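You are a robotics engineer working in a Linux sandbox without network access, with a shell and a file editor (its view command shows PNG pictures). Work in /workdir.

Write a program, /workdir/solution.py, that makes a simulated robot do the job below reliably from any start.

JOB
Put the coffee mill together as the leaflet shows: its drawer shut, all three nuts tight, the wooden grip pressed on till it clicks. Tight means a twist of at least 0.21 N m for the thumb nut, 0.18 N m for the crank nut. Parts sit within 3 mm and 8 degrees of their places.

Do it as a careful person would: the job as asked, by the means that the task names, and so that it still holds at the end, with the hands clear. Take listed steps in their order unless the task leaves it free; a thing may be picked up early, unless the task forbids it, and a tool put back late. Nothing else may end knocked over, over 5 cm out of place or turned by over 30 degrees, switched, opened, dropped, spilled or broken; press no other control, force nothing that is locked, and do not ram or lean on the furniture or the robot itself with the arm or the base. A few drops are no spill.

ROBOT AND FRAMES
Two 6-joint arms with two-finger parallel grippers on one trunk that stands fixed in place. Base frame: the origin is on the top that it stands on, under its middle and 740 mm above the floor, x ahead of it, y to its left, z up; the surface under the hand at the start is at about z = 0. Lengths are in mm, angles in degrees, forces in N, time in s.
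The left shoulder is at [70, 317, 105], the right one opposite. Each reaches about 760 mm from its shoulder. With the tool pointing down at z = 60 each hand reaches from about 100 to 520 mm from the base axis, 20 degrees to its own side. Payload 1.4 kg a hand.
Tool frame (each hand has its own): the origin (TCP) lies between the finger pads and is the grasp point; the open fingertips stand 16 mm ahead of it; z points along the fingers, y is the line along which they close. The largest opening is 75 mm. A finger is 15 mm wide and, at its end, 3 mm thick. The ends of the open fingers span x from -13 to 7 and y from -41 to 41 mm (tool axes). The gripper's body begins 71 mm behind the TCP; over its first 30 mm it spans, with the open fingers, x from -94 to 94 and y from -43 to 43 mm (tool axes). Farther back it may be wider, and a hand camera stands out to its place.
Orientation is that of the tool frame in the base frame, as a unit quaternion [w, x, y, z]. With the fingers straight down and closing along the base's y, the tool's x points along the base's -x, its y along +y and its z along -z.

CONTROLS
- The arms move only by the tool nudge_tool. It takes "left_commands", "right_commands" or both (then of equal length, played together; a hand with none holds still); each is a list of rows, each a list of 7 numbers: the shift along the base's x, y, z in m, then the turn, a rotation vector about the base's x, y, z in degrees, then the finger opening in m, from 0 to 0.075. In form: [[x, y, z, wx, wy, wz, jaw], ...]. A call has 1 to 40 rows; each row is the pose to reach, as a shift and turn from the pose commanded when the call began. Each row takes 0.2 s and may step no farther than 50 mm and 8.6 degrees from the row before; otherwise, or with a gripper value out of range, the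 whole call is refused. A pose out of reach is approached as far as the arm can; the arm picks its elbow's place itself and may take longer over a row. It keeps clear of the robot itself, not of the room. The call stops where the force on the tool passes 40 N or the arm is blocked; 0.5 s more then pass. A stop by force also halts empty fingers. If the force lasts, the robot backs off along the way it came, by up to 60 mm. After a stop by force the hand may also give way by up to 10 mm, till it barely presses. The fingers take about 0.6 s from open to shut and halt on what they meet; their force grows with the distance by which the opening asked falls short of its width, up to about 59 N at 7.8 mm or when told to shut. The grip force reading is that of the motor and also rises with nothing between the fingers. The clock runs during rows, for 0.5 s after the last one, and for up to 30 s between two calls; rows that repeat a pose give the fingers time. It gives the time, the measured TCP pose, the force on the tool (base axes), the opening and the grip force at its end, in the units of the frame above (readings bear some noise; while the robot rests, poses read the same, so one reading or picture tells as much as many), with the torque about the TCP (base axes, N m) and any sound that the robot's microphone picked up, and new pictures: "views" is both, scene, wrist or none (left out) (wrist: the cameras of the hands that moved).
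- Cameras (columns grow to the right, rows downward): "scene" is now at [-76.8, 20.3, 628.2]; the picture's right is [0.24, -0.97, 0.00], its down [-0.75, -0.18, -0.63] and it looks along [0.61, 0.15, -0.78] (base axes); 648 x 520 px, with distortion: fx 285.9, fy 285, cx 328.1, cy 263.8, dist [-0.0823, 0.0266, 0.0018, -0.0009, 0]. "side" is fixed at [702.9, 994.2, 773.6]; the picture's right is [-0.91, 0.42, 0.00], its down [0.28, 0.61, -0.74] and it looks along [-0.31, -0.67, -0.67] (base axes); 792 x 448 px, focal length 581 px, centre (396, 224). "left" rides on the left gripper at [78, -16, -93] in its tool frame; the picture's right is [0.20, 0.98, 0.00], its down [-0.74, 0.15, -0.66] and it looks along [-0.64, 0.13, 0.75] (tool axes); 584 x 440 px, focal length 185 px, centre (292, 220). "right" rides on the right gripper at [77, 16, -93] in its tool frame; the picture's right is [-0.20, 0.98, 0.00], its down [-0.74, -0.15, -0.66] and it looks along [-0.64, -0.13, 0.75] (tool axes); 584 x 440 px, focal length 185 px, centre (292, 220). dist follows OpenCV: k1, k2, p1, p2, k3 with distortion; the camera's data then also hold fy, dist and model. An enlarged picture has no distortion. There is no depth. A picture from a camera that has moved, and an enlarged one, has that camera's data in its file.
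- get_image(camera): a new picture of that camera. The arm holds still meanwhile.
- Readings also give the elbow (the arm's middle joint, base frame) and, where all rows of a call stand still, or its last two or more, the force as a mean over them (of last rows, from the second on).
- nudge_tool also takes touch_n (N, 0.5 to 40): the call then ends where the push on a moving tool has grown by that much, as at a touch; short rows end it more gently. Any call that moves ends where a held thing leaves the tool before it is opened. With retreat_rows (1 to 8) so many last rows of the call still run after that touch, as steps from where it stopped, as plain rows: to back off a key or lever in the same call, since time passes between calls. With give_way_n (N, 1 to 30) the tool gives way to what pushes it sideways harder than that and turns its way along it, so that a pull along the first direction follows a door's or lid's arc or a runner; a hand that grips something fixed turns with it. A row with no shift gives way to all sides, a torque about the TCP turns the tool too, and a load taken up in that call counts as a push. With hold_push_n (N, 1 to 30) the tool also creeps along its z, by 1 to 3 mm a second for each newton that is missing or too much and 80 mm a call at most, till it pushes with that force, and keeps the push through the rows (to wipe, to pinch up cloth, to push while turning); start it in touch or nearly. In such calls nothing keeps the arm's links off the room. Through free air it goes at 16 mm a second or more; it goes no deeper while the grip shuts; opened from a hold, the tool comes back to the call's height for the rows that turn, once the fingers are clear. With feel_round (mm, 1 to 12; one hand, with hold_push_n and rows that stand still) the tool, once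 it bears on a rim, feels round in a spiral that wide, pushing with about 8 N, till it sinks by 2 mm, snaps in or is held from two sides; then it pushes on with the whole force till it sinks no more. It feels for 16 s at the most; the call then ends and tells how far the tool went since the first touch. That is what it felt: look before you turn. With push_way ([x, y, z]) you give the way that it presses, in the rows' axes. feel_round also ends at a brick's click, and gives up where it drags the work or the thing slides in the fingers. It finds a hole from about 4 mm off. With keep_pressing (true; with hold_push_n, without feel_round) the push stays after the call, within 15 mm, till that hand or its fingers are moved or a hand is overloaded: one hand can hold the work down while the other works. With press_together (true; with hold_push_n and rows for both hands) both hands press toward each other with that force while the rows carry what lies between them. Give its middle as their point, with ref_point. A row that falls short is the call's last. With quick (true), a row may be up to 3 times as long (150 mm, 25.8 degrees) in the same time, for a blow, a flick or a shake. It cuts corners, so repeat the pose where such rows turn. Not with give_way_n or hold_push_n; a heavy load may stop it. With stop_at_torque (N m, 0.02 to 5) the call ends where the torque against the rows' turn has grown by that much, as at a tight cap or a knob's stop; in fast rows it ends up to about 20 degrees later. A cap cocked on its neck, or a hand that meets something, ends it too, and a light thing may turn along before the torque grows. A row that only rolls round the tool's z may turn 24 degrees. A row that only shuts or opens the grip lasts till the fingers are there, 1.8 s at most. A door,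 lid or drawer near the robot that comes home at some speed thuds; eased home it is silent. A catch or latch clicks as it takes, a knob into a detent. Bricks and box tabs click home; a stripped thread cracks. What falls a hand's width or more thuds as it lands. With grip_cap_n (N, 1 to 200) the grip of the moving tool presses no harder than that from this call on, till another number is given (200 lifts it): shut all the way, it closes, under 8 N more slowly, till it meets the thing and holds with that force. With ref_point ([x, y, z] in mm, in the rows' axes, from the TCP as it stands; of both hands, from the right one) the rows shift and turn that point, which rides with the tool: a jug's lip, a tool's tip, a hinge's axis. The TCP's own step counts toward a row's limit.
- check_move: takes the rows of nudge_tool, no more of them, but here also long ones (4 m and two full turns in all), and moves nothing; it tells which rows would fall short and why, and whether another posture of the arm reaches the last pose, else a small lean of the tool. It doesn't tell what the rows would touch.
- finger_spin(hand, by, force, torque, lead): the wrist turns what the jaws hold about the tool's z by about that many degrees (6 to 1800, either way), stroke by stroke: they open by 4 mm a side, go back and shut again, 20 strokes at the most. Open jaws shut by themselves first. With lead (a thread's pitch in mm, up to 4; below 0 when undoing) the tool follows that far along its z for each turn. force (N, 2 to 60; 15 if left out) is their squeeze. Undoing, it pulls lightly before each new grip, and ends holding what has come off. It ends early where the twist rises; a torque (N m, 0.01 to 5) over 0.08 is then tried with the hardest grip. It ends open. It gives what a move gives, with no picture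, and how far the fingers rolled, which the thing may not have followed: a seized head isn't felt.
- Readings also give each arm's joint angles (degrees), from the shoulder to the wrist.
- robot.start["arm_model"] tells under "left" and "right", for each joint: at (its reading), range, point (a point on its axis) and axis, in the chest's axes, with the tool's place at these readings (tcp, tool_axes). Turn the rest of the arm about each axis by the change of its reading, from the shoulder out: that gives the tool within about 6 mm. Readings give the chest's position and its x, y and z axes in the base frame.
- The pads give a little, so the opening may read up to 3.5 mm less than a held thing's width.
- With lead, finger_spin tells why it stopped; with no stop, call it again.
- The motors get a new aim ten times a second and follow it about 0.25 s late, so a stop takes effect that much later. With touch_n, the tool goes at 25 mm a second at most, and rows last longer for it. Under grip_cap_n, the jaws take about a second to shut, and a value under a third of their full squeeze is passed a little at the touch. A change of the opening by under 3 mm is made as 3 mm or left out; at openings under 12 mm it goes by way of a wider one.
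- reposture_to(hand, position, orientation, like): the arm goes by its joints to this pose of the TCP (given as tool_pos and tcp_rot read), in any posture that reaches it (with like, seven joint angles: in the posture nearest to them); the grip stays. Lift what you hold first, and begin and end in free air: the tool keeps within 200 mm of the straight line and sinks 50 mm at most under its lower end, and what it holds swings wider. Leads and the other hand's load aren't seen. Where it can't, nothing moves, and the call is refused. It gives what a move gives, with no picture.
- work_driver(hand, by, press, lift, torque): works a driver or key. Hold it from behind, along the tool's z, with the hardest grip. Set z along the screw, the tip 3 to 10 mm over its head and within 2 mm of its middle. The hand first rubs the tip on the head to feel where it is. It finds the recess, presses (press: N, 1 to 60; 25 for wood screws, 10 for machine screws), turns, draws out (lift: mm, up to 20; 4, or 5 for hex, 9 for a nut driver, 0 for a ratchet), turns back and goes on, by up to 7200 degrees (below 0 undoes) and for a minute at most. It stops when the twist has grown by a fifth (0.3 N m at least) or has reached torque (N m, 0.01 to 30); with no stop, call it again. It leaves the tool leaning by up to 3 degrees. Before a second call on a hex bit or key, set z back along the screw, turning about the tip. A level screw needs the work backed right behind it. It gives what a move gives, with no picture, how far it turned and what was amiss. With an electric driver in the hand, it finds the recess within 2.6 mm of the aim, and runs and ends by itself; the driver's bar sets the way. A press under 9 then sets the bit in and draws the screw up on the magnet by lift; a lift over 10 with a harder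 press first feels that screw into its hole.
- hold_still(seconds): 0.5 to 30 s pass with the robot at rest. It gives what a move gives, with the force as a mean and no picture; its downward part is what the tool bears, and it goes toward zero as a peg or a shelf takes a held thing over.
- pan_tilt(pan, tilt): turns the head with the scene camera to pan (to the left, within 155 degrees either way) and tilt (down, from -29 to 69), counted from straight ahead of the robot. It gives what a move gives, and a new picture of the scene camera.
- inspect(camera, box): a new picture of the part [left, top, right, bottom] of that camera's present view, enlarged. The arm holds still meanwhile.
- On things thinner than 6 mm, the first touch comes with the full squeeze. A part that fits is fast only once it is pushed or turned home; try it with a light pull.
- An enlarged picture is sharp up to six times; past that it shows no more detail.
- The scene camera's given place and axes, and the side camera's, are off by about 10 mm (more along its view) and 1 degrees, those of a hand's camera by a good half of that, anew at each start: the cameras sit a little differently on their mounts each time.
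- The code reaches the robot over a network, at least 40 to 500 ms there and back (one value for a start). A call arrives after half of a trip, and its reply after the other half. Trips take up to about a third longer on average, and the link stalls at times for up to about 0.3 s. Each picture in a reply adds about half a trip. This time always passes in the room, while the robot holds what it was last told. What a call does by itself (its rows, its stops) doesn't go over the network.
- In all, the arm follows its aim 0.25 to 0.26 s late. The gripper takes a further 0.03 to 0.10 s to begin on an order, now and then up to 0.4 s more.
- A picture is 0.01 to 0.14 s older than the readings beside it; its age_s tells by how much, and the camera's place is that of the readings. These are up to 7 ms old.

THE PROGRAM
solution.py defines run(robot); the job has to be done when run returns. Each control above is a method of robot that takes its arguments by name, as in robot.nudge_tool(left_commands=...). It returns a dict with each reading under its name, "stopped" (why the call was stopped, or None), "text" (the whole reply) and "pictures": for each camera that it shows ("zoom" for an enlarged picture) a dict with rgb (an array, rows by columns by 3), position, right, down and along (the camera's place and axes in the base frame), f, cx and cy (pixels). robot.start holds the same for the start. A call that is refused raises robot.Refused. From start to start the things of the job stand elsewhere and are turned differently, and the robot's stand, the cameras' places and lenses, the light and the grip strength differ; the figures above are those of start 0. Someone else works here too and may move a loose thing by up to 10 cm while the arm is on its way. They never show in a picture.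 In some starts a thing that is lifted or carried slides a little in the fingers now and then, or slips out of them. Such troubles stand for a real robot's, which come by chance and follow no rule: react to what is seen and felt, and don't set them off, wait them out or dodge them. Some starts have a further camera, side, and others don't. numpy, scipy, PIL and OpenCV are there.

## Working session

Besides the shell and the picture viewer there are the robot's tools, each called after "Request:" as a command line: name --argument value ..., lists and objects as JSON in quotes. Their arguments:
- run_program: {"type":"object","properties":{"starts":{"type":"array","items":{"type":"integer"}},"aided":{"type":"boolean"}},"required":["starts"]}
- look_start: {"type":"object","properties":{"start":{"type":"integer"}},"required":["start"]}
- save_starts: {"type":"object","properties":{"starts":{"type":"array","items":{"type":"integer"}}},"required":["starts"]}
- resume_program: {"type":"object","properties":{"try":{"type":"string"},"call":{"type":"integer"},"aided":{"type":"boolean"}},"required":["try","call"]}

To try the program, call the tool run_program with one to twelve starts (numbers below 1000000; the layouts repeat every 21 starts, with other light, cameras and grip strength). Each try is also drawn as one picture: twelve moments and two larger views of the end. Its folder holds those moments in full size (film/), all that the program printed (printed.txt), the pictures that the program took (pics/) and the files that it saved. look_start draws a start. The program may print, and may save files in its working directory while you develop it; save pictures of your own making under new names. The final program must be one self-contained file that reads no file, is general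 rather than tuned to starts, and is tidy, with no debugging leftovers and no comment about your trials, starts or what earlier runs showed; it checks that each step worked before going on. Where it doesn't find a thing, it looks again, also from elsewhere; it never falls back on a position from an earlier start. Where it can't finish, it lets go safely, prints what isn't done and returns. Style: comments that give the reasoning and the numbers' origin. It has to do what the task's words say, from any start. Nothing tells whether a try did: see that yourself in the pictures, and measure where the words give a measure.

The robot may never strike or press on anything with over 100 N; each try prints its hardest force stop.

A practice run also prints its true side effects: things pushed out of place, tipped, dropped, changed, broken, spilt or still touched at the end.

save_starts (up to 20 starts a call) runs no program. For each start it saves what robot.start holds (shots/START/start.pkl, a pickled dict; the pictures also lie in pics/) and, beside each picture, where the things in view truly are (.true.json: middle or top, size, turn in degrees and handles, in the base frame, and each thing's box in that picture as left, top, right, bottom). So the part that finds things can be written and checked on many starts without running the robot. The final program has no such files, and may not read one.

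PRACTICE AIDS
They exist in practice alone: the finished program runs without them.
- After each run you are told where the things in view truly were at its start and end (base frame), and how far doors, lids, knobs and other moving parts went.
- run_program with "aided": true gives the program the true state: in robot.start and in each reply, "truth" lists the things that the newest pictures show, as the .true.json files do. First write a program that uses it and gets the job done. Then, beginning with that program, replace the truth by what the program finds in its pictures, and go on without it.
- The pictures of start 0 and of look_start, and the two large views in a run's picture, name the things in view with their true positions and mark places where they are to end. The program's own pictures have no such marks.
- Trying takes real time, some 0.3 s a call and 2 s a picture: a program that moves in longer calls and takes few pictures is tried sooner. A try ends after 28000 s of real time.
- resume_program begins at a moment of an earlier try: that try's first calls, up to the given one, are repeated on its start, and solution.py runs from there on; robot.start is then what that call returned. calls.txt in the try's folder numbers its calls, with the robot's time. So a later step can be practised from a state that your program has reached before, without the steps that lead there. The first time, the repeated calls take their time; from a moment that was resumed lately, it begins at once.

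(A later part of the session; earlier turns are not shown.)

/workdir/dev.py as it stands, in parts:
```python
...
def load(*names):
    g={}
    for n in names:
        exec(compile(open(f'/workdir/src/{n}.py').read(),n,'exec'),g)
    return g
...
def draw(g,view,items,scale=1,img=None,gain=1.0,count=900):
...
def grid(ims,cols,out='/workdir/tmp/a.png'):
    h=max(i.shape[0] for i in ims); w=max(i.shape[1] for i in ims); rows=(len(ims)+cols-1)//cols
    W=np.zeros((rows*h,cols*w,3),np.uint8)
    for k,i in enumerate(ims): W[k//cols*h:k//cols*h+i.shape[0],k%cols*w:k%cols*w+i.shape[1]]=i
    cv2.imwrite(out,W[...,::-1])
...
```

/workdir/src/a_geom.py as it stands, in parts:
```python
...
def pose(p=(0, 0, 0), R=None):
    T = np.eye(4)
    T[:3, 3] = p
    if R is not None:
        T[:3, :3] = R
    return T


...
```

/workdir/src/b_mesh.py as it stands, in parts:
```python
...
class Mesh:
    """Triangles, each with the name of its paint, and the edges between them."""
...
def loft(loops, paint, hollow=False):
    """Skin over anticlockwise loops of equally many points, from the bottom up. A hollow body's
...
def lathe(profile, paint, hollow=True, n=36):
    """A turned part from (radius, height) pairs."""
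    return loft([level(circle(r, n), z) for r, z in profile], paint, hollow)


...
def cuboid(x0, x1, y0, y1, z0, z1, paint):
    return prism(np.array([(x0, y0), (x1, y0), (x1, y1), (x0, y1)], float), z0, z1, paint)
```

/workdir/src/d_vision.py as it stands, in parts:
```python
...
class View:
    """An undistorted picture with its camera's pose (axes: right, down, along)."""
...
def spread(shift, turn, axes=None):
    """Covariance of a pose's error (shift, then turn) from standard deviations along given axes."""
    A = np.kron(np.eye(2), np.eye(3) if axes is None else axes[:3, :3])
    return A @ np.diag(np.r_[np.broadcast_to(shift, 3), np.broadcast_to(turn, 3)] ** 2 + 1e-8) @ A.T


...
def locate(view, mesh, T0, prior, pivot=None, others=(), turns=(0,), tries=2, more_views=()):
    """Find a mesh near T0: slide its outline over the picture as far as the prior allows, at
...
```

Request:
run_program --starts '[9]' --aided true

```text
start 9: the program ran to its end; ended at 27 s after 19 calls; force stops 0; side effects: none; picture: runs/006_start9/film.png
truly, at the start (base frame, mm): mill case middle [344.0, 211.0, 55.0], turned -92.0 degrees; grounds drawer middle [435.0, 556.0, 22.0], turned 119.0 degrees; outer burr middle [286.0, 517.0, 11.0], turned 43.0 degrees; steel spindle middle [323.0, 60.0, 81.0], turned -59.0 degrees; thrust washer middle [384.0, -198.0, 4.0], turned -103.0 degrees; cone burr middle [180.0, 214.0, 11.0], turned 69.0 degrees; spindle sleeve middle [521.0, -182.0, 14.0], turned 24.0 degrees; red hopper middle [374.0, 386.0, 29.0], turned -91.0 degrees; hopper cover middle [477.0, 213.0, 8.0], turned 173.0 degrees; notched grind ring middle [247.0, -57.0, 6.0], turned 13.0 degrees; lock ring middle [149.0, -15.0, 4.0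], turned -77.0 degrees; crank arm middle [199.0, 408.0, 14.0], turned 151.0 degrees; thumb nut middle [406.0, -118.0, 8.0], turned -20.0 degrees; thumb nut middle [209.0, 37.0, 8.0], turned 120.0 degrees; crank nut middle [184.0, 114.0, 10.0], turned 58.0 degrees; wooden crank grip middle [492.0, 83.0, 13.0], turned 141.0 degrees
truly, at the end (base frame, mm): mill case middle [344.0, 218.0, 55.0], turned -75.0 degrees; grounds drawer middle [435.0, 556.0, 22.0], turned 119.0 degrees; outer burr middle [286.0, 517.0, 11.0], turned 43.0 degrees; steel spindle middle [323.0, 60.0, 81.0], turned -59.0 degrees; thrust washer middle [384.0, -198.0, 4.0], turned -103.0 degrees; cone burr middle [180.0, 214.0, 11.0], turned 69.0 degrees; spindle sleeve middle [521.0, -182.0, 14.0], turned 24.0 degrees; red hopper middle [374.0, 386.0, 29.0], turned -91.0 degrees; hopper cover middle [477.0, 213.0, 8.0], turned 173.0 degrees; notched grind ring middle [247.0, -57.0, 6.0], turned 13.0 degrees; lock ring middle [149.0, -15.0, 4.0], turned -77.0 degrees; crank arm middle [199.0, 408.0, 14.0], turned 151.0 degrees; thumb nut middle [406.0, -118.0, 8.0], turned -20.0 degrees; thumb nut middle [209.0, 37.0, 8.0], turned 120.0 degrees; crank nut middle [184.0, 114.0, 10.0], turned 58.0 degrees; wooden crank grip middle [492.0, 83.0, 13.0], turned 141.0 degrees
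7.741674252998493
[1.5, 0.2, 9.1]
41.2 55.5 [1.5, 1.6, 7.5]
5 [-1.92  0.26  4.  ] [-7.2, 1.6, -6.5] [-0.29, -0.61, 0.16] 41.2 {'name': 'mill case', 'centre': [345.0, 211.0, 55.0], 'size': [156.0, 144.0, 109.0], 'yaw': -93.0, 'tilt': 0, 'foot_top_z': [0.0, 109.0]}
10 [-1.42  1.36  5.5 ] [-7.0, 0.6, -16.9] [-0.32, -0.16, 0.07] 41.2 {'name': 'mill case', 'centre': [345.0, 212.0, 55.0], 'size': [156.0, 144.0, 109.0], 'yaw': -93.0, 'tilt': 0, 'foot_top_z': [0.0, 110.0]}
20 [-3.32  6.36 11.9 ] [-1.6, -0.8, -23.8] [-0.21, 0.26, -0.05] 41.2 {'name': 'mill case', 'centre': [341.0, 217.0, 58.0], 'size': [156.0, 144.0, 109.0], 'yaw': -93.0, 'tilt': 3, 'foot_top_z': [0.0, 117.0]}
30 [-4.52  8.96 19.8 ] [-0.8, -0.8, -24.1] [0.0, 0.26, -0.01] 41.4 {'name': 'mill case', 'centre': [337.0, 220.0, 63.0], 'size': [156.0, 144.0, 109.0], 'yaw': -93.0, 'tilt': 7, 'foot_top_z': [0.0, 126.0]}
[1.0, -1.8, -19.1]
STOP stopped in row 4 (left hand): the held thing left the tool; the commanded pose is now the measured one
[0.1, -0.6, 0.7]
```

```bash
cd /workdir
cat > tmp/f.py <<'EOF'
from shapefit import *
import inspect
def P(f): return {k:v.default for k,v in inspect.signature(f).parameters.items()}
def blade(z0=15.,f0=3.,b0=-6.,t0=2.5,f1=4.5,b1=-11.,t1=4.,f2=4.5,b2=-25.,t2=9.,f3=5.,b3=-42.,t3=18.,f4=6.,b4=-62.,t4=28.,i2=0.,i4=2.,i0=0.,j2=0.,j4=0.):
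    S=[(-52,f4,b4,t4,i4,j4),(-32,f3,b3,t3,(i2+i4)/2,(j2+j4)/2),(-10,f2,b2,t2,i2,j2),(10,f1,b1,t1,i0,i0),(z0,f0,b0,t0,i0,i0)]
    return loft([[(f,i,z),(f,t,z),(b,t,z),(b,j,z)] for z,f,b,t,i,j in S],'f')
def fingers(gap,**k):
    m=blade(**k); M=Mesh(m.points*[1,-1,1]-[0,gap/2,0],m.faces[:,::-1],m.paints)
    return m.at(pose((0,gap/2,0)))+M
if __name__=='__main__':
    ims=[]
    for k in (33,39,43):
        p=pickle.load(open('runs/005_start7/p%03d.pkl'%k,'rb')); side=p['tag'][0]; v=View(p); print(p['gap'])
        ims.append(draw(g,v,[(fingers(p['gap'][side]),p['T'][side])],1,gain=2))
    for k in (17,19,25,29):
        p=pickle.load(open('runs/005_start7/p%03d.pkl'%k,'rb')); v=View(p)
        m=fingers(p['gap']['right'])+cuboid(-88,0,-43,43,-85,-71,'f')+lathe([(28.5,-140),(28.5,-85)],'f',False).at(pose((-44,0,0)))
        fit=locate(v,m,p['T']['right'],spread(10,2),tries=4); print(fit.cover,fit.step)
        ims.append(draw(g,v,[(m,fit.T)],1,gain=2))
    grid(ims[:6],3)
EOF
./py tmp/f.py
```

```text
{'left': 75.0, 'right': 75.0}
{'left': 30.0, 'right': 30.0}
{'left': 0.0, 'right': 0.0}
0.27678446269675194 [ 11.96   0.6  -11.82  -1.54   1.07   4.  ]
0.3449279694442844 [ 11.63  -0.83 -14.55  -0.01   3.07   2.08]
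0.3022328287956282 [  8.52  -3.98 -23.04  -1.83   4.61   2.4 ]
0.24859352144306088 [  2.09   3.46 -20.17   0.51  -1.41  -0.6 ]
```

View /workdir/tmp/a.png

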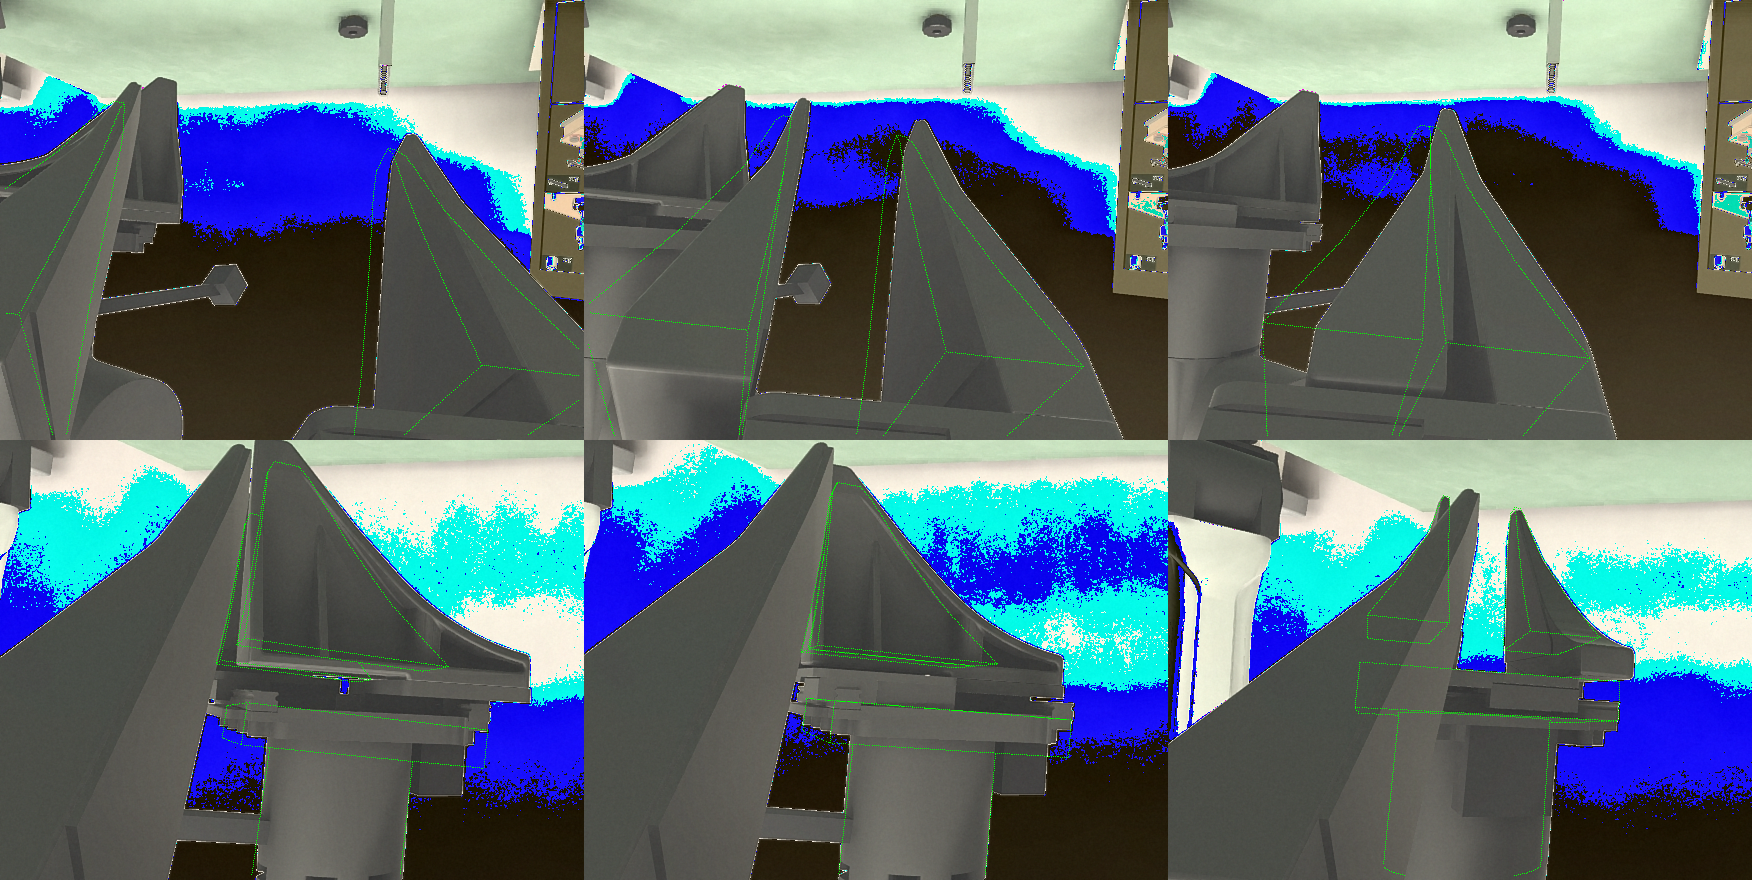

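```bash
cd /workdir && ls && wc -l src/*.py && cat src/a_geom.py
```

```text
dev.py
layouts.json
mont.py
pics
py
runs
shapefit.py
shots
solution.py
src
start0
tmp
  181 src/a_geom.py
   94 src/b_mesh.py
  265 src/d_vision.py
   59 src/x_basic.py
  599 total
import itertools
import math
import time

import cv2
import numpy as np
from scipy import ndimage, optimize
from scipy.spatial.transform import Rotation

# --------------------------------------------------------------------------------------
# Poses. A pose is a 4 x 4 matrix; lengths are in mm and angles in degrees throughout.
# --------------------------------------------------------------------------------------

X, Y, Z = np.eye(3)


def vec(*values):
    return np.array(values, float)


def unit(v):
    v = np.asarray(v, float)
    return v / (np.linalg.norm(v) + 1e-12)


def norm(v):
    return float(np.linalg.norm(v))


def wrap(angle, period=360.0):
    return (angle + period / 2) % period - period / 2


def rot(rotvec):
    """Rotation matrix of a rotation vector in degrees."""
    return cv2.Rodrigues(np.radians(np.asarray(rotvec, float)))[0]


def rotvec(R):
    return np.degrees(Rotation.from_matrix(R[:3, :3]).as_rotvec())


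def rx(a):
    c, s = math.cos(math.radians(a)), math.sin(math.radians(a))
    return np.array([[1, 0, 0], [0, c, -s], [0, s, c]])


def ry(a):
    c, s = math.cos(math.radians(a)), math.sin(math.radians(a))
    return np.array([[c, 0, s], [0, 1, 0], [-s, 0, c]])


def rz(a):
    c, s = math.cos(math.radians(a)), math.sin(math.radians(a))
    return np.array([[c, -s, 0], [s, c, 0], [0, 0, 1]])


def pose(p=(0, 0, 0), R=None):
    T = np.eye(4)
    T[:3, 3] = p
    if R is not None:
        T[:3, :3] = R
    return T


def flat(x, y, yaw=0.0, z=0.0):
    """Pose of a thing that stands upright."""
    return pose((x, y, z), rz(yaw))


def inv(T):
    return pose(-T[:3, :3].T @ T[:3, 3], T[:3, :3].T)


def apply(T, points):
    return np.asarray(points, float) @ T[:3, :3].T + T[:3, 3]


def shifted(T, shift):
    return pose(T[:3, 3] + shift, T[:3, :3])


def turned(T, turn, about):
    """T turned by a rotation vector (base axes) about a point."""
    R = rot(turn)
    return pose(about + R @ (T[:3, 3] - about), R @ T[:3, :3])


def between(A, B, share):
    turn = rotvec(B[:3, :3] @ A[:3, :3].T)
    return pose(A[:3, 3] + share * (B[:3, 3] - A[:3, 3]), rot(share * turn) @ A[:3, :3])


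def apart(A, B):
    """Distance and angle between two poses."""
    return norm(A[:3, 3] - B[:3, 3]), norm(rotvec(A[:3, :3] @ B[:3, :3].T))


def heading(v):
    return math.degrees(math.atan2(v[1], v[0]))


def along(angle):
    return rz(angle)[:, 0]


def yaw_of(T):
    return heading(T[:3, 0])


def tilt_of(T):
    return math.degrees(math.acos(np.clip(T[2, 2], -1, 1)))


def tool_rot(facing, lean=0.0):
    """Tool axes with the jaws closing level. The hand camera looks toward `facing`; a positive
    lean tips the fingers that way too (camera low), a negative one lifts the camera."""
    return rz(facing) @ ry(180 - lean)


# --------------------------------------------------------------------------------------
# Arm kinematics. The link lengths and ranges are those of robot.start["arm_model"].
# Joints, alike for both arms: azimuth, shoulder, elbow, wrist pitch, wrist yaw, roll.
# --------------------------------------------------------------------------------------

SIDES = ("left", "right")
ARM_FOOT = {"left": vec(60, 300, 105), "right": vec(60, -300, 105)}
SHOULDER_OUT, UPPER_ARM, FOREARM, WRIST = 20.0, 264.0, vec(-60, 0, 245), 74.0
HAND = vec(44, 0, 166.3)            # the TCP, from where the wrist's yaw and roll axes cross
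FOREARM_LENGTH = norm(FOREARM)
FOREARM_BEND = math.degrees(math.atan2(-FOREARM[0], FOREARM[2]))
# The elbow is straight at FOREARM_BEND; it is kept 10 degrees short of that, where the arm
# could no longer follow a row outward. The rest stay 4 degrees inside their stops.
JOINT_LOW = vec(-144, -84, FOREARM_BEND + 10, -84, -80, -114)
JOINT_HIGH = vec(144, 114, 171, 85, 80, 114)


def joints_from_reading(side, angles):
    sign = -1 if side == "left" else 1
    return vec(sign * angles[0], angles[1], angles[3], angles[4], sign * (angles[5] - 90), sign * angles[6])


def arm_points(side, q):
    """Shoulder, elbow, wrist, the wrist's crossing point, and the tool's pose."""
    R = rz(q[0])
    shoulder = ARM_FOOT[side] + R[:, 0] * SHOULDER_OUT
    elbow = shoulder + R @ ry(q[1])[:, 2] * UPPER_ARM
    wrist = elbow + R @ ry(q[1] + q[2]) @ FOREARM
    R = R @ ry(q[1] + q[2] + q[3])
    cross = wrist + R[:, 2] * WRIST
    R = R @ rx(q[4]) @ rz(q[5])
    return shoulder, elbow, wrist, cross, pose(cross + R @ HAND, R)


def forward(side, q):
    return arm_points(side, q)[4]


def solve_arm(side, T):
    """Joint angles for a tool pose, whatever their ranges; None if the arm is too short."""
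    d = T[:3, 3] - T[:3, :3] @ HAND - ARM_FOOT[side]
    azimuth = heading(d)
    M = rz(-azimuth) @ T[:3, :3]
    yaw = math.asin(max(-1.0, min(1.0, -M[1, 2])))
    pitch = math.atan2(M[0, 2], M[2, 2]) % (2 * math.pi)
    roll = math.atan2(M[1, 0], M[1, 1])
    out = math.hypot(d[0], d[1]) - SHOULDER_OUT - WRIST * math.sin(pitch)
    up = d[2] - WRIST * math.cos(pitch)
    cosine = (out ** 2 + up ** 2 - UPPER_ARM ** 2 - FOREARM_LENGTH ** 2) / (2 * UPPER_ARM * FOREARM_LENGTH)
    if abs(cosine) > 1:
        return None
    bend = math.acos(cosine)
    shoulder = math.atan2(out, up) - math.atan2(FOREARM_LENGTH * math.sin(bend), UPPER_ARM + FOREARM_LENGTH * cosine)
    shoulder, elbow = math.degrees(shoulder), math.degrees(bend) + FOREARM_BEND
    return vec(azimuth, shoulder, elbow, math.degrees(pitch) - shoulder - elbow, math.degrees(yaw), math.degrees(roll))


def slack(side, T):
    """Degrees that the tightest joint has left at this tool pose; below 0 it is out of reach."""
    q = solve_arm(side, T)
    return -99.0 if q is None else float(min((q - JOINT_LOW).min(), (JOINT_HIGH - q).min()))
```

```bash
cd /workdir && cat src/b_mesh.py src/d_vision.py src/x_basic.py
```

```text
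# --------------------------------------------------------------------------------------
# Meshes, for drawing a thing's edges into a picture and for telling what hides what.
# --------------------------------------------------------------------------------------

class Mesh:
    """Triangles, each with the name of its paint, and the edges between them."""

    def __init__(self, points, faces, paints, edges=None):
        self.points, self.faces, self.paints = np.asarray(points, float), np.asarray(faces), np.asarray(paints)
        a, b, c = self.points[self.faces].transpose(1, 0, 2)
        normals = np.cross(b - a, c - a)
        self.areas = np.linalg.norm(normals, axis=1) / 2
        self.normals = normals / (2 * self.areas[:, None] + 1e-12)
        self.edges = self._find_edges() if edges is None else edges      # two ends, two faces
        left, right = self.edges[:, 2], self.edges[:, 3]
        # A bend of over 28 degrees, or a change of paint, shows as a line from any side.
        self.creased = (((self.normals[left] * self.normals[right]).sum(1) < 0.88)
                        | (self.paints[left] != self.paints[right]))

    def _find_edges(self):
        owner = {}
        for k, (a, b, c) in enumerate(self.faces.tolist()):
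            owner.update({(a, b): k, (b, c): k, (c, a): k})
        return np.array([(a, b, k, owner[b, a]) for (a, b), k in owner.items() if a < b and (b, a) in owner])

    def __add__(self, other):
        n, m = len(self.points), len(self.faces)
        return Mesh(np.vstack([self.points, other.points]), np.vstack([self.faces, other.faces + n]),
                    np.concatenate([self.paints, other.paints]), np.vstack([self.edges, other.edges + (n, n, m, m)]))

    def at(self, T):
        return Mesh(apply(T, self.points), self.faces, self.paints, self.edges)


def join(meshes):
    return sum(meshes[1:], meshes[0])


def loft(loops, paint, hollow=False):
    """Skin over anticlockwise loops of equally many points, from the bottom up. A hollow body's
    loops go up outside and down inside; any other gets a cap at each end."""
    loops = np.asarray(loops, float)
    count, n = loops.shape[:2]
    paints = [paint] * (count + 1) if isinstance(paint, str) else list(paint)
    i, j = np.arange(n), (np.arange(n) + 1) % n
    points, faces, colours = list(loops.reshape(-1, 3)), [], []
    for k in range(count if hollow else count - 1):
        low, high = k * n, (k + 1) % count * n
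        faces += [np.c_[low + i, low + j, high + j], np.c_[low + i, high + j, high + i]]
        colours += [paints[k]] * (2 * n)
    if not hollow:
        points += [loops[0].mean(0), loops[-1].mean(0)]
        top = (count - 1) * n
        faces += [np.c_[j, i, np.full(n, count * n)], np.c_[top + i, top + j, np.full(n, count * n + 1)]]
        colours += [paints[0]] * n + [paints[count - 2]] * n
    return Mesh(points, np.vstack(faces), colours)


def level(outline, z):
    return np.c_[outline, np.full(len(outline), float(z))]


def circle(radius, n=36):
    a = np.arange(n) * 2 * np.pi / n
    # The corners stand out by as much as the sides fall short, so the mean radius is true.
    return np.c_[np.cos(a), np.sin(a)] * radius * (1 + (np.pi / n) ** 2 / 3)


def polygon(flats, sides, n=36, first=0.0):
    """A regular polygon, given across its flats, drawn with n points; a corner lies at `first`."""
    a = np.radians(first) + np.arange(n) * 2 * np.pi / n
    off = (a - np.radians(first)) % (2 * np.pi / sides) - np.pi / sides
    return np.c_[np.cos(a), np.sin(a)] * (flats / 2 / np.cos(off))[:, None]


def rounded(width, depth, radius, per_corner=5):
    corners = ((1, 1), (-1, 1), (-1, -1), (1, -1))
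    return np.array([vec(sx * (width / 2 - radius), sy * (depth / 2 - radius)) + radius * along(90 * k + a)[:2]
                     for k, (sx, sy) in enumerate(corners) for a in np.linspace(0, 90, per_corner)])


def lathe(profile, paint, hollow=True, n=36):
    """A turned part from (radius, height) pairs."""
    return loft([level(circle(r, n), z) for r, z in profile], paint, hollow)


def prism(outline, low, high, paint):
    return loft([level(outline, low), level(outline, high)], paint)


def cuboid(x0, x1, y0, y1, z0, z1, paint):
    return prism(np.array([(x0, y0), (x1, y0), (x1, y1), (x0, y1)], float), z0, z1, paint)


# --------------------------------------------------------------------------------------
# Pictures, and fitting a mesh to the edges in them.
# --------------------------------------------------------------------------------------

class View:
    """An undistorted picture with its camera's pose (axes: right, down, along)."""

    def __init__(self, picture, camera=None):
        self.rgb = np.ascontiguousarray(picture["rgb"])
        self.f, self.centre = float(picture["f"]), vec(picture["cx"], picture["cy"]) - 0.5
        self.size = vec(*self.rgb.shape[1::-1])
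        self.camera = camera_pose(picture) if camera is None else camera
        self.hiders = []            # meshes in the camera's own frame, such as the fingers
        # The root lifts the faint edges between dark faces; the blur takes the grain out.
        self.smooth = cv2.GaussianBlur(np.sqrt(self.rgb.astype(np.float32) + 8) * 16, (0, 0), 0.9)
        self._blurred, self._grain = {1: self.smooth}, {}

    def local(self, points):
        return (np.asarray(points, float) - self.camera[:3, 3]) @ self.camera[:3, :3]

    def pixels(self, local):
        return local[..., :2] / np.maximum(local[..., 2:], 1e-3) * self.f + self.centre

    def project(self, points):
        return self.pixels(self.local(points))

    def inside(self, pixels, margin=2):
        return ((pixels > margin) & (pixels < self.size - 1 - margin)).all(-1)

    def rays(self, pixels):
        d = (np.asarray(pixels, float) - self.centre) / self.f
        return np.concatenate([d, np.ones(d.shape[:-1] + (1,))], -1) @ self.camera[:3, :3].T

    def on_level(self, pixels, z):
        """Where the lines of sight through these pixels meet the height z."""
        d, eye = self.rays(pixels), self.camera[:3, 3]
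        return eye + d * ((z - eye[2]) / np.minimum(d[..., 2:], -1e-3))

    def sample(self, pixels, image=None):
        at = np.asarray(pixels, np.float32)
        grid = at.reshape(len(at), -1, 2)
        image = self.smooth if image is None else image
        values = cv2.remap(image, grid, None, cv2.INTER_LINEAR, borderMode=cv2.BORDER_REPLICATE)
        return values.reshape(at.shape[:-1] + image.shape[2:])

    def blurred(self, scale):
        if scale not in self._blurred:
            self._blurred[scale] = cv2.GaussianBlur(self.smooth, (0, 0), 0.6 * scale)
        return self._blurred[scale]

    def grain(self, shrink):
        """Edge directions (as doubled angles, so their sense doesn't count), each weighted from
        0 for a plain face to 1 for a clear edge, in the picture made `shrink` times smaller."""
        if shrink not in self._grain:
            image = np.ascontiguousarray(self.blurred(shrink)[::shrink, ::shrink])
            gx, gy = (cv2.Sobel(image, cv2.CV_32F, *d, scale=1 / 8) for d in ((1, 0), (0, 1)))
            xx, yy, xy = (gx * gx).sum(2), (gy * gy).sum(2), (gx * gy).sum(2)
            full = xx + yy + 16.0 * shrink ** 0.5
            self._grain[shrink] = np.dstack([(xx - yy) / full, 2 * xy / full])
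        return self._grain[shrink]


def camera_pose(picture):
    u, _, vt = np.linalg.svd(np.column_stack([picture["right"], picture["down"], picture["along"]]))
    return pose(picture["position"], u @ vt)


def hidden(local_points, solids, tolerance=0.6):
    """Which points lie behind a face of these (points, faces) pairs, all in the camera's frame."""
    found = np.zeros(len(local_points), bool)
    if not len(local_points):
        return found
    distance = np.linalg.norm(local_points, axis=1)
    rays = (local_points / distance[:, None]).astype(np.float32)
    for points, faces in solids:
        a, b, c = points[faces].transpose(1, 0, 2)
        walls = np.stack([np.cross(a, b), np.cross(b, c), np.cross(c, a)])
        volume = (walls[0] * c).sum(1)
        walls, volume = walls[:, volume < -1e-6].astype(np.float32), volume[volume < -1e-6]
        i, k = np.nonzero((rays @ walls[0].T <= 0) & (rays @ walls[1].T <= 0) & (rays @ walls[2].T <= 0))
        reach = volume[k] / np.minimum((walls[:, k].sum(0) * rays[i]).sum(1), -1e-9)
        found[i[reach < distance[i] - tolerance]] = True
    return found


def solids_in(view, mesh, T, others):
    placed = [(mesh, T)] + list(others)
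    return [(view.local(apply(P, m.points)), m.faces) for m, P in placed] + [(m.points, m.faces) for m in view.hiders]


def outline(view, mesh, T, others=(), count=350):
    """Points spread evenly along the mesh's visible edges: (edge number, share of its length)."""
    local = view.local(apply(T, mesh.points))
    eye = apply(inv(T), view.camera[:3, 3])
    front = ((eye - mesh.points[mesh.faces[:, 0]]) * mesh.normals).sum(1) > 0
    a, b, left, right = mesh.edges.T
    drawn = (front[left] != front[right]) | (mesh.creased & front[left])
    drawn = np.nonzero(drawn & (local[a, 2] > 12) & (local[b, 2] > 12))[0]
    if not len(drawn):
        return drawn, np.zeros(0)
    at = view.pixels(local)
    ends = np.cumsum(np.minimum(np.linalg.norm(at[a[drawn]] - at[b[drawn]], axis=1), 900) + 1e-9)
    marks = np.arange(0.5, ends[-1], max(2.0, ends[-1] / (3 * count)))
    k = np.searchsorted(ends, marks)
    share = 1 - (ends[k] - marks) / np.diff(ends, prepend=0)[k]
    edge = drawn[k]
    points = local[a[edge]] + share[:, None] * (local[b[edge]] - local[a[edge]])
    keep = np.nonzero(view.inside(view.pixels(points), 4))[0]
    keep = keep[np.linspace(0, len(keep) - 1, min(len(keep), 2 * count)).astype(int)]
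    keep = keep[~hidden(points[keep], solids_in(view, mesh, T, others))]
    return edge[keep], share[keep]


def edge_points(mesh, edge, share):
    """The points themselves and their edges' directions, in the mesh's frame."""
    a, b = mesh.points[mesh.edges[edge, 0]], mesh.points[mesh.edges[edge, 1]]
    return a + share[:, None] * (b - a), (b - a) / (np.linalg.norm(b - a, axis=1, keepdims=True) + 1e-12)


def drawn_at(view, T, points, directions):
    """Where edge points fall in the picture, and the unit normals of their edges there."""
    at = view.project(apply(T, points))
    run = view.project(apply(T, points + 0.1 * directions)) - at
    run /= np.linalg.norm(run, axis=1, keepdims=True) + 1e-12
    return at, np.c_[-run[:, 1], run[:, 0]]


def nearest_edges(view, at, normals, reach):
    """For each point, the offset along its normal to the likeliest edge within reach (pixels),
    and how clear that edge is, from 0 to 1."""
    scale = 1 if reach < 8 else 2 if reach < 16 else 4      # a wide search heeds bold edges only
    steps = np.arange(-math.ceil(reach / scale) - 2, math.ceil(reach / scale) + 2.01, 0.5) * scale
    run = np.c_[normals[:, 1], -normals[:, 0]]
    line = at[:, None] + steps[None, :, None] * normals[:, None]
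    profile = sum(view.sample(line + s * run[:, None], view.blurred(scale)) for s in (-2.0, 0.0, 2.0)) / 3
    slope = np.linalg.norm(profile[:, 4:] - profile[:, :-4], axis=2) / 2
    before, here, after = slope[:, :-2], slope[:, 1:-1], slope[:, 2:]
    offsets = steps[3:-3]
    clear = here ** 2 / (here ** 2 + 3.0 ** 2 * scale)
    worth = np.where((here >= before) & (here > after), clear * np.exp(-0.5 * (offsets / (0.6 * reach)) ** 2), 0)
    i, k = np.arange(len(at)), worth.argmax(1)
    fine = 0.25 * (before - after)[i, k] / np.minimum((before - 2 * here + after)[i, k], -1e-6)
    return offsets[k] + scale * np.clip(fine, -0.25, 0.25), np.where(worth[i, k] > 0, clear[i, k], 0)


def best_shifts(view, at, normals, reach, shrink, count=1):
    """The shifts of the whole outline, within reach (pixels), that lay it best on the edges."""
    grain = view.grain(shrink)
    r = int(reach / shrink) + 1
    spots = np.round(at / shrink).astype(int)
    low, high = spots.min(0), spots.max(0) + 1
    template = np.zeros((high[1] - low[1], high[0] - low[0], 2), np.float32)
    np.add.at(template, (spots[:, 1] - low[1], spots[:, 0] - low[0]),
              np.c_[normals[:, 0] ** 2 - normals[:, 1] ** 2, 2 * normals[:, 0] * normals[:, 1]])
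    padded = np.pad(grain, ((r + 1, r + 1), (r + 1, r + 1), (0, 0)))
    window = padded[low[1] + 1:high[1] + 2 * r + 1, low[0] + 1:high[0] + 2 * r + 1]
    score = cv2.matchTemplate(np.ascontiguousarray(window), template, cv2.TM_CCORR) / len(at)
    y, x = np.mgrid[-r:r + 1, -r:r + 1]
    score *= 1 - 0.15 * (x * x + y * y) / r ** 2
    peaks = np.argwhere(score == ndimage.maximum_filter(score, 5))
    peaks = peaks[np.argsort(-score[peaks[:, 0], peaks[:, 1]])[:count]]
    return [(float(score[j, i]), vec(i - r, j - r) * shrink) for j, i in peaks]


def spread(shift, turn, axes=None):
    """Covariance of a pose's error (shift, then turn) from standard deviations along given axes."""
    A = np.kron(np.eye(2), np.eye(3) if axes is None else axes[:3, :3])
    return A @ np.diag(np.r_[np.broadcast_to(shift, 3), np.broadcast_to(turn, 3)] ** 2 + 1e-8) @ A.T


def stepped(T, step, pivot):
    """T after a step (shift, turn about the pivot) in base axes."""
    return shifted(turned(T, step[3:], pivot), step[:3])


def motion_rows(view, world, pivot):
    """How the pixels of these points move with each of a step's six numbers."""
    local = view.local(world)
    dx = np.c_[np.ones(len(local)), np.zeros(len(local)), -local[:, 0] / local[:, 2]]
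    dy = np.c_[np.zeros(len(local)), np.ones(len(local)), -local[:, 1] / local[:, 2]]
    d = np.stack([dx, dy], 1) @ view.camera[:3, :3].T * (view.f / local[:, 2])[:, None, None]
    return np.concatenate([d, np.cross((world - pivot)[:, None], d) * np.pi / 180], 2)


class Fit:
    """A fitted pose: its covariance, and the share of the outline that lies on real edges."""

    def __init__(self, T, cover=0.0, count=0, covariance=None, step=None, strain=0.0):
        self.T, self.cover, self.count, self.covariance = T, cover, count, covariance
        self.step, self.strain = np.zeros(6) if step is None else step, strain

    @property
    def p(self):
        return self.T[:3, 3]


def refine(views, mesh, T0, prior, pivot, others=(), step=None, reaches=(7, 5, 3.5, 2.5, 2), count=350):
    """Gauss-Newton on the distances between the drawn and the seen edges, held toward T0 by the prior."""
    step = np.zeros(6) if step is None else step.copy()
    stiffness = np.linalg.inv(prior)
    fit = Fit(T0)
    for round_, reach in enumerate(reaches):
        T = stepped(T0, step, pivot)
        if round_ in (0, len(reaches) - 3):
            marks = [edge_points(mesh, *outline(view, mesh, T, others, count)) for view in views]
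        rows, misses, clears = [], [], []
        for view, (points, directions) in zip(views, marks):
            if len(points):
                at, normals = drawn_at(view, T, points, directions)
                miss, clear = nearest_edges(view, at, normals, reach)
                rows.append(np.einsum("nk,nkj->nj", normals, motion_rows(view, apply(T, points), pivot + step[:3])))
                misses.append(miss)
                clears.append(clear)
        if sum(map(len, misses)) < 12:
            return Fit(T)
        J, miss, clear = np.vstack(rows), np.concatenate(misses), np.concatenate(clears)
        change = np.zeros(6)
        for _ in range(4):
            left = miss - J @ change
            # Neighbouring points err alike, so all of them together count as 60 of 0.5 px each.
            weight = clear / (1 + (left / (0.3 * reach)) ** 2) ** 2 * min(1, 60 / len(miss)) / max(0.5, reach / 8) ** 2
            information = J.T @ (J * weight[:, None]) + stiffness
            change = np.linalg.solve(information, J.T @ (weight * miss) - stiffness @ step)
        step += change
        cover = float(np.mean(clear * np.exp(-0.5 * ((miss - J @ change) / 1.2) ** 2)))
        fit = Fit(stepped(T0, step, pivot), cover, len(miss), np.linalg.inv(information), step,
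                  float(np.sqrt(step @ stiffness @ step)))
    return fit


def locate(view, mesh, T0, prior, pivot=None, others=(), turns=(0,), tries=2, more_views=()):
    """Find a mesh near T0: slide its outline over the picture as far as the prior allows, at
    each of the turns about its own axis, then refine the best places from coarse to fine."""
    pivot = apply(T0, mesh.points.mean(0)) if pivot is None else pivot
    starts = []
    for turn in turns:
        T = T0 @ pose(R=rz(turn))
        points, directions = edge_points(mesh, *outline(view, mesh, T, others, 200))
        if len(points) < 12:
            continue
        rows = motion_rows(view, apply(T, points), pivot)
        G = rows.mean(0)
        scatter = G @ prior @ G.T + np.eye(2) * 0.01
        reach = min(3 * math.sqrt(np.linalg.eigvalsh(scatter)[1]) + 3, 300)
        gain = prior @ G.T @ np.linalg.inv(scatter)
        # What a shift can't mend: how far the outline may still be warped, in pixels.
        rest = prior - gain @ G @ prior
        warp = math.sqrt(np.einsum("nki,ij,nkj->", rows, rest, rows) / len(rows))
        # The outline is tried nearer and farther too, along the way it warps most.
        root = np.linalg.cholesky(rest + 1e-9 * np.eye(6))
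        worst = root @ np.linalg.svd(rows.reshape(-1, 6) @ root, full_matrices=False)[2][0]
        for share in (0,) if warp < 2 else (0, -1.2, 1.2) if warp < 6 else (0, -0.7, 0.7, -1.4, 1.4, -2.1, 2.1):
            at, normals = drawn_at(view, stepped(T, share * worst, pivot), points, directions)
            seen = view.inside(at)
            if seen.sum() >= 12:
                shrink = 4 if warp > 6 else 2 if warp > 2 or reach > 60 and np.ptp(at, axis=0).max() > 70 else 1
                starts += [(score * (1 - 0.02 * share ** 2), T, share * worst + gain @ shift, warp)
                           for score, shift in best_shifts(view, at[seen], normals[seen], reach, shrink, tries)]
    starts.sort(key=lambda start: -start[0])
    fits = [refine([view, *more_views], mesh, T, prior, pivot, others, step,
                   [r for r in (24, 16, 11) if r < 2 * warp] + [7, 5, 3.5, 2.5, 2])
            for score, T, step, warp in starts[:tries] if score > 0.6 * starts[0][0]]
    return max(fits, key=lambda fit: fit.cover - 0.004 * fit.strain ** 2, default=Fit(T0))

import pickle
np.set_printoptions(precision=2,suppress=True,linewidth=200)
class B:
    def __init__(s,robot):
        s.r=robot; s.T={}; s.cmd={}; s.jaw={'left':75,'right':75}; s.log=[]; s.n=0; s.take(robot.start); s.cmd=dict(s.T)
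    def take(s,r):
        for side in SIDES:
            if side+'_tool_pos' in r:
                w=list(r[side+'_tcp_rot']); s.T[side]=pose(r[side+'_tool_pos'],Rotation.from_quat(w[1:]+w[:1]).as_matrix()); s.last=r
        return r
    def rows(s,side,poses,jaw=None,**k):
        if jaw is not None: s.jaw[side]=jaw
        r=None
        for i in range(0,len(poses),40):
            c=s.cmd[side]
            rows=[[*((P[:3,3]-c[:3,3])/1000),*rotvec(P[:3,:3]@c[:3,:3].T),s.jaw[side]/1000] for P in poses[i:i+40]]
            rows=[[float(v) for v in row] for row in rows]
            r=s.take(s.r.nudge_tool(**{side+'_commands':rows},**k)); s.cmd[side]=poses[i:i+40][-1]
            if r['stopped']:
                print('STOP',r['stopped']); s.cmd[side]=s.T[side]; break
        return r
    def line(s,side,T,step=30,jaw=None,**k):
        d,a=apart(s.cmd[side],T); n=max(1,int(np.ceil(max(d/step,a/7))))
        return s.rows(side,[between(s.cmd[side],T,(i+1)/n) for i in range(n)],jaw,**k)
    def joint(s,side,T,jaw=None,**k):
        q0=solve_arm(side,s.cmd[side]); q1=solve_arm(side,T)
        assert slack(side,T)>-4,(T,q1)
        n=1
        while True:
            P=[s.cmd[side]]+[forward(side,q0+(q1-q0)*(i+1)/n) for i in range(n)]
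            if all(apart(a,b)[0]<40 and apart(a,b)[1]<8 for a,b in zip(P,P[1:])): break
            n+=1
        return s.rows(side,P[1:],jaw,**k)
    def grip(s,side,jaw,**k):
        return s.rows(side,[s.cmd[side]]*2,jaw,**k)
    def keep(s,r,cam,tag):
        p=dict(r['pictures'][cam]); p['truth']=r.get('truth'); p['T']=dict(s.T); p['tag']=tag
        p['gap']={k:s.last[k+'_finger_gap'] for k in SIDES}; p['q']={k:joints_from_reading(k,s.last[k+'_joint angles']) for k in SIDES}
        pickle.dump(p,open('p%03d.pkl'%s.n,'wb')); cv2.imwrite('p%03d.png'%s.n,p['rgb'][...,::-1]); s.n+=1
        return p
    def pic(s,cam,tag=''):
        p=s.keep(s.r.get_image(camera=cam),cam,(cam,tag)); return p
    def zoom(s,cam,p,point,half,tag=''):
        d=np.array(point)-p['position']; z=d@p['along']
        u=p['cx']+p['f']*(d@p['right'])/z; v=p['cy']+p['f']*(d@p['down'])/z
        H,W=p['rgb'].shape[:2]; h=max(half*p['f']/z*np.linalg.norm(d)/z,H/12); w=h*W/H
        h=min(h,H/2); w=min(w,W/2)
        u=np.clip(u,w,W-w); v=np.clip(v,h,H-h)
        return s.keep(s.r.inspect(camera=cam,box=[float(u-w),float(v-h),float(u+w),float(v+h)]),'zoom',(cam,tag))
    def fake(s,side):
        sg=-1 if side=='left' else 1
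        C=s.T[side]@pose((77.3,16*sg,-93.5),np.array([[-.2*sg,-.74,-.64],[.98,-.15*sg,-.13*sg],[0,-.66,.75]]))
        return dict(position=C[:3,3],right=C[:3,0],down=C[:3,1],along=C[:3,2],f=185.3,cx=292,cy=220,rgb=np.zeros((440,584,3)))
def things(r):
    t=r['truth']; t=t['things'] if isinstance(t,dict) else t
    out={}
    for x in t: out[x['name']+('2' if x['name'] in out else '')]=x
    return out
```

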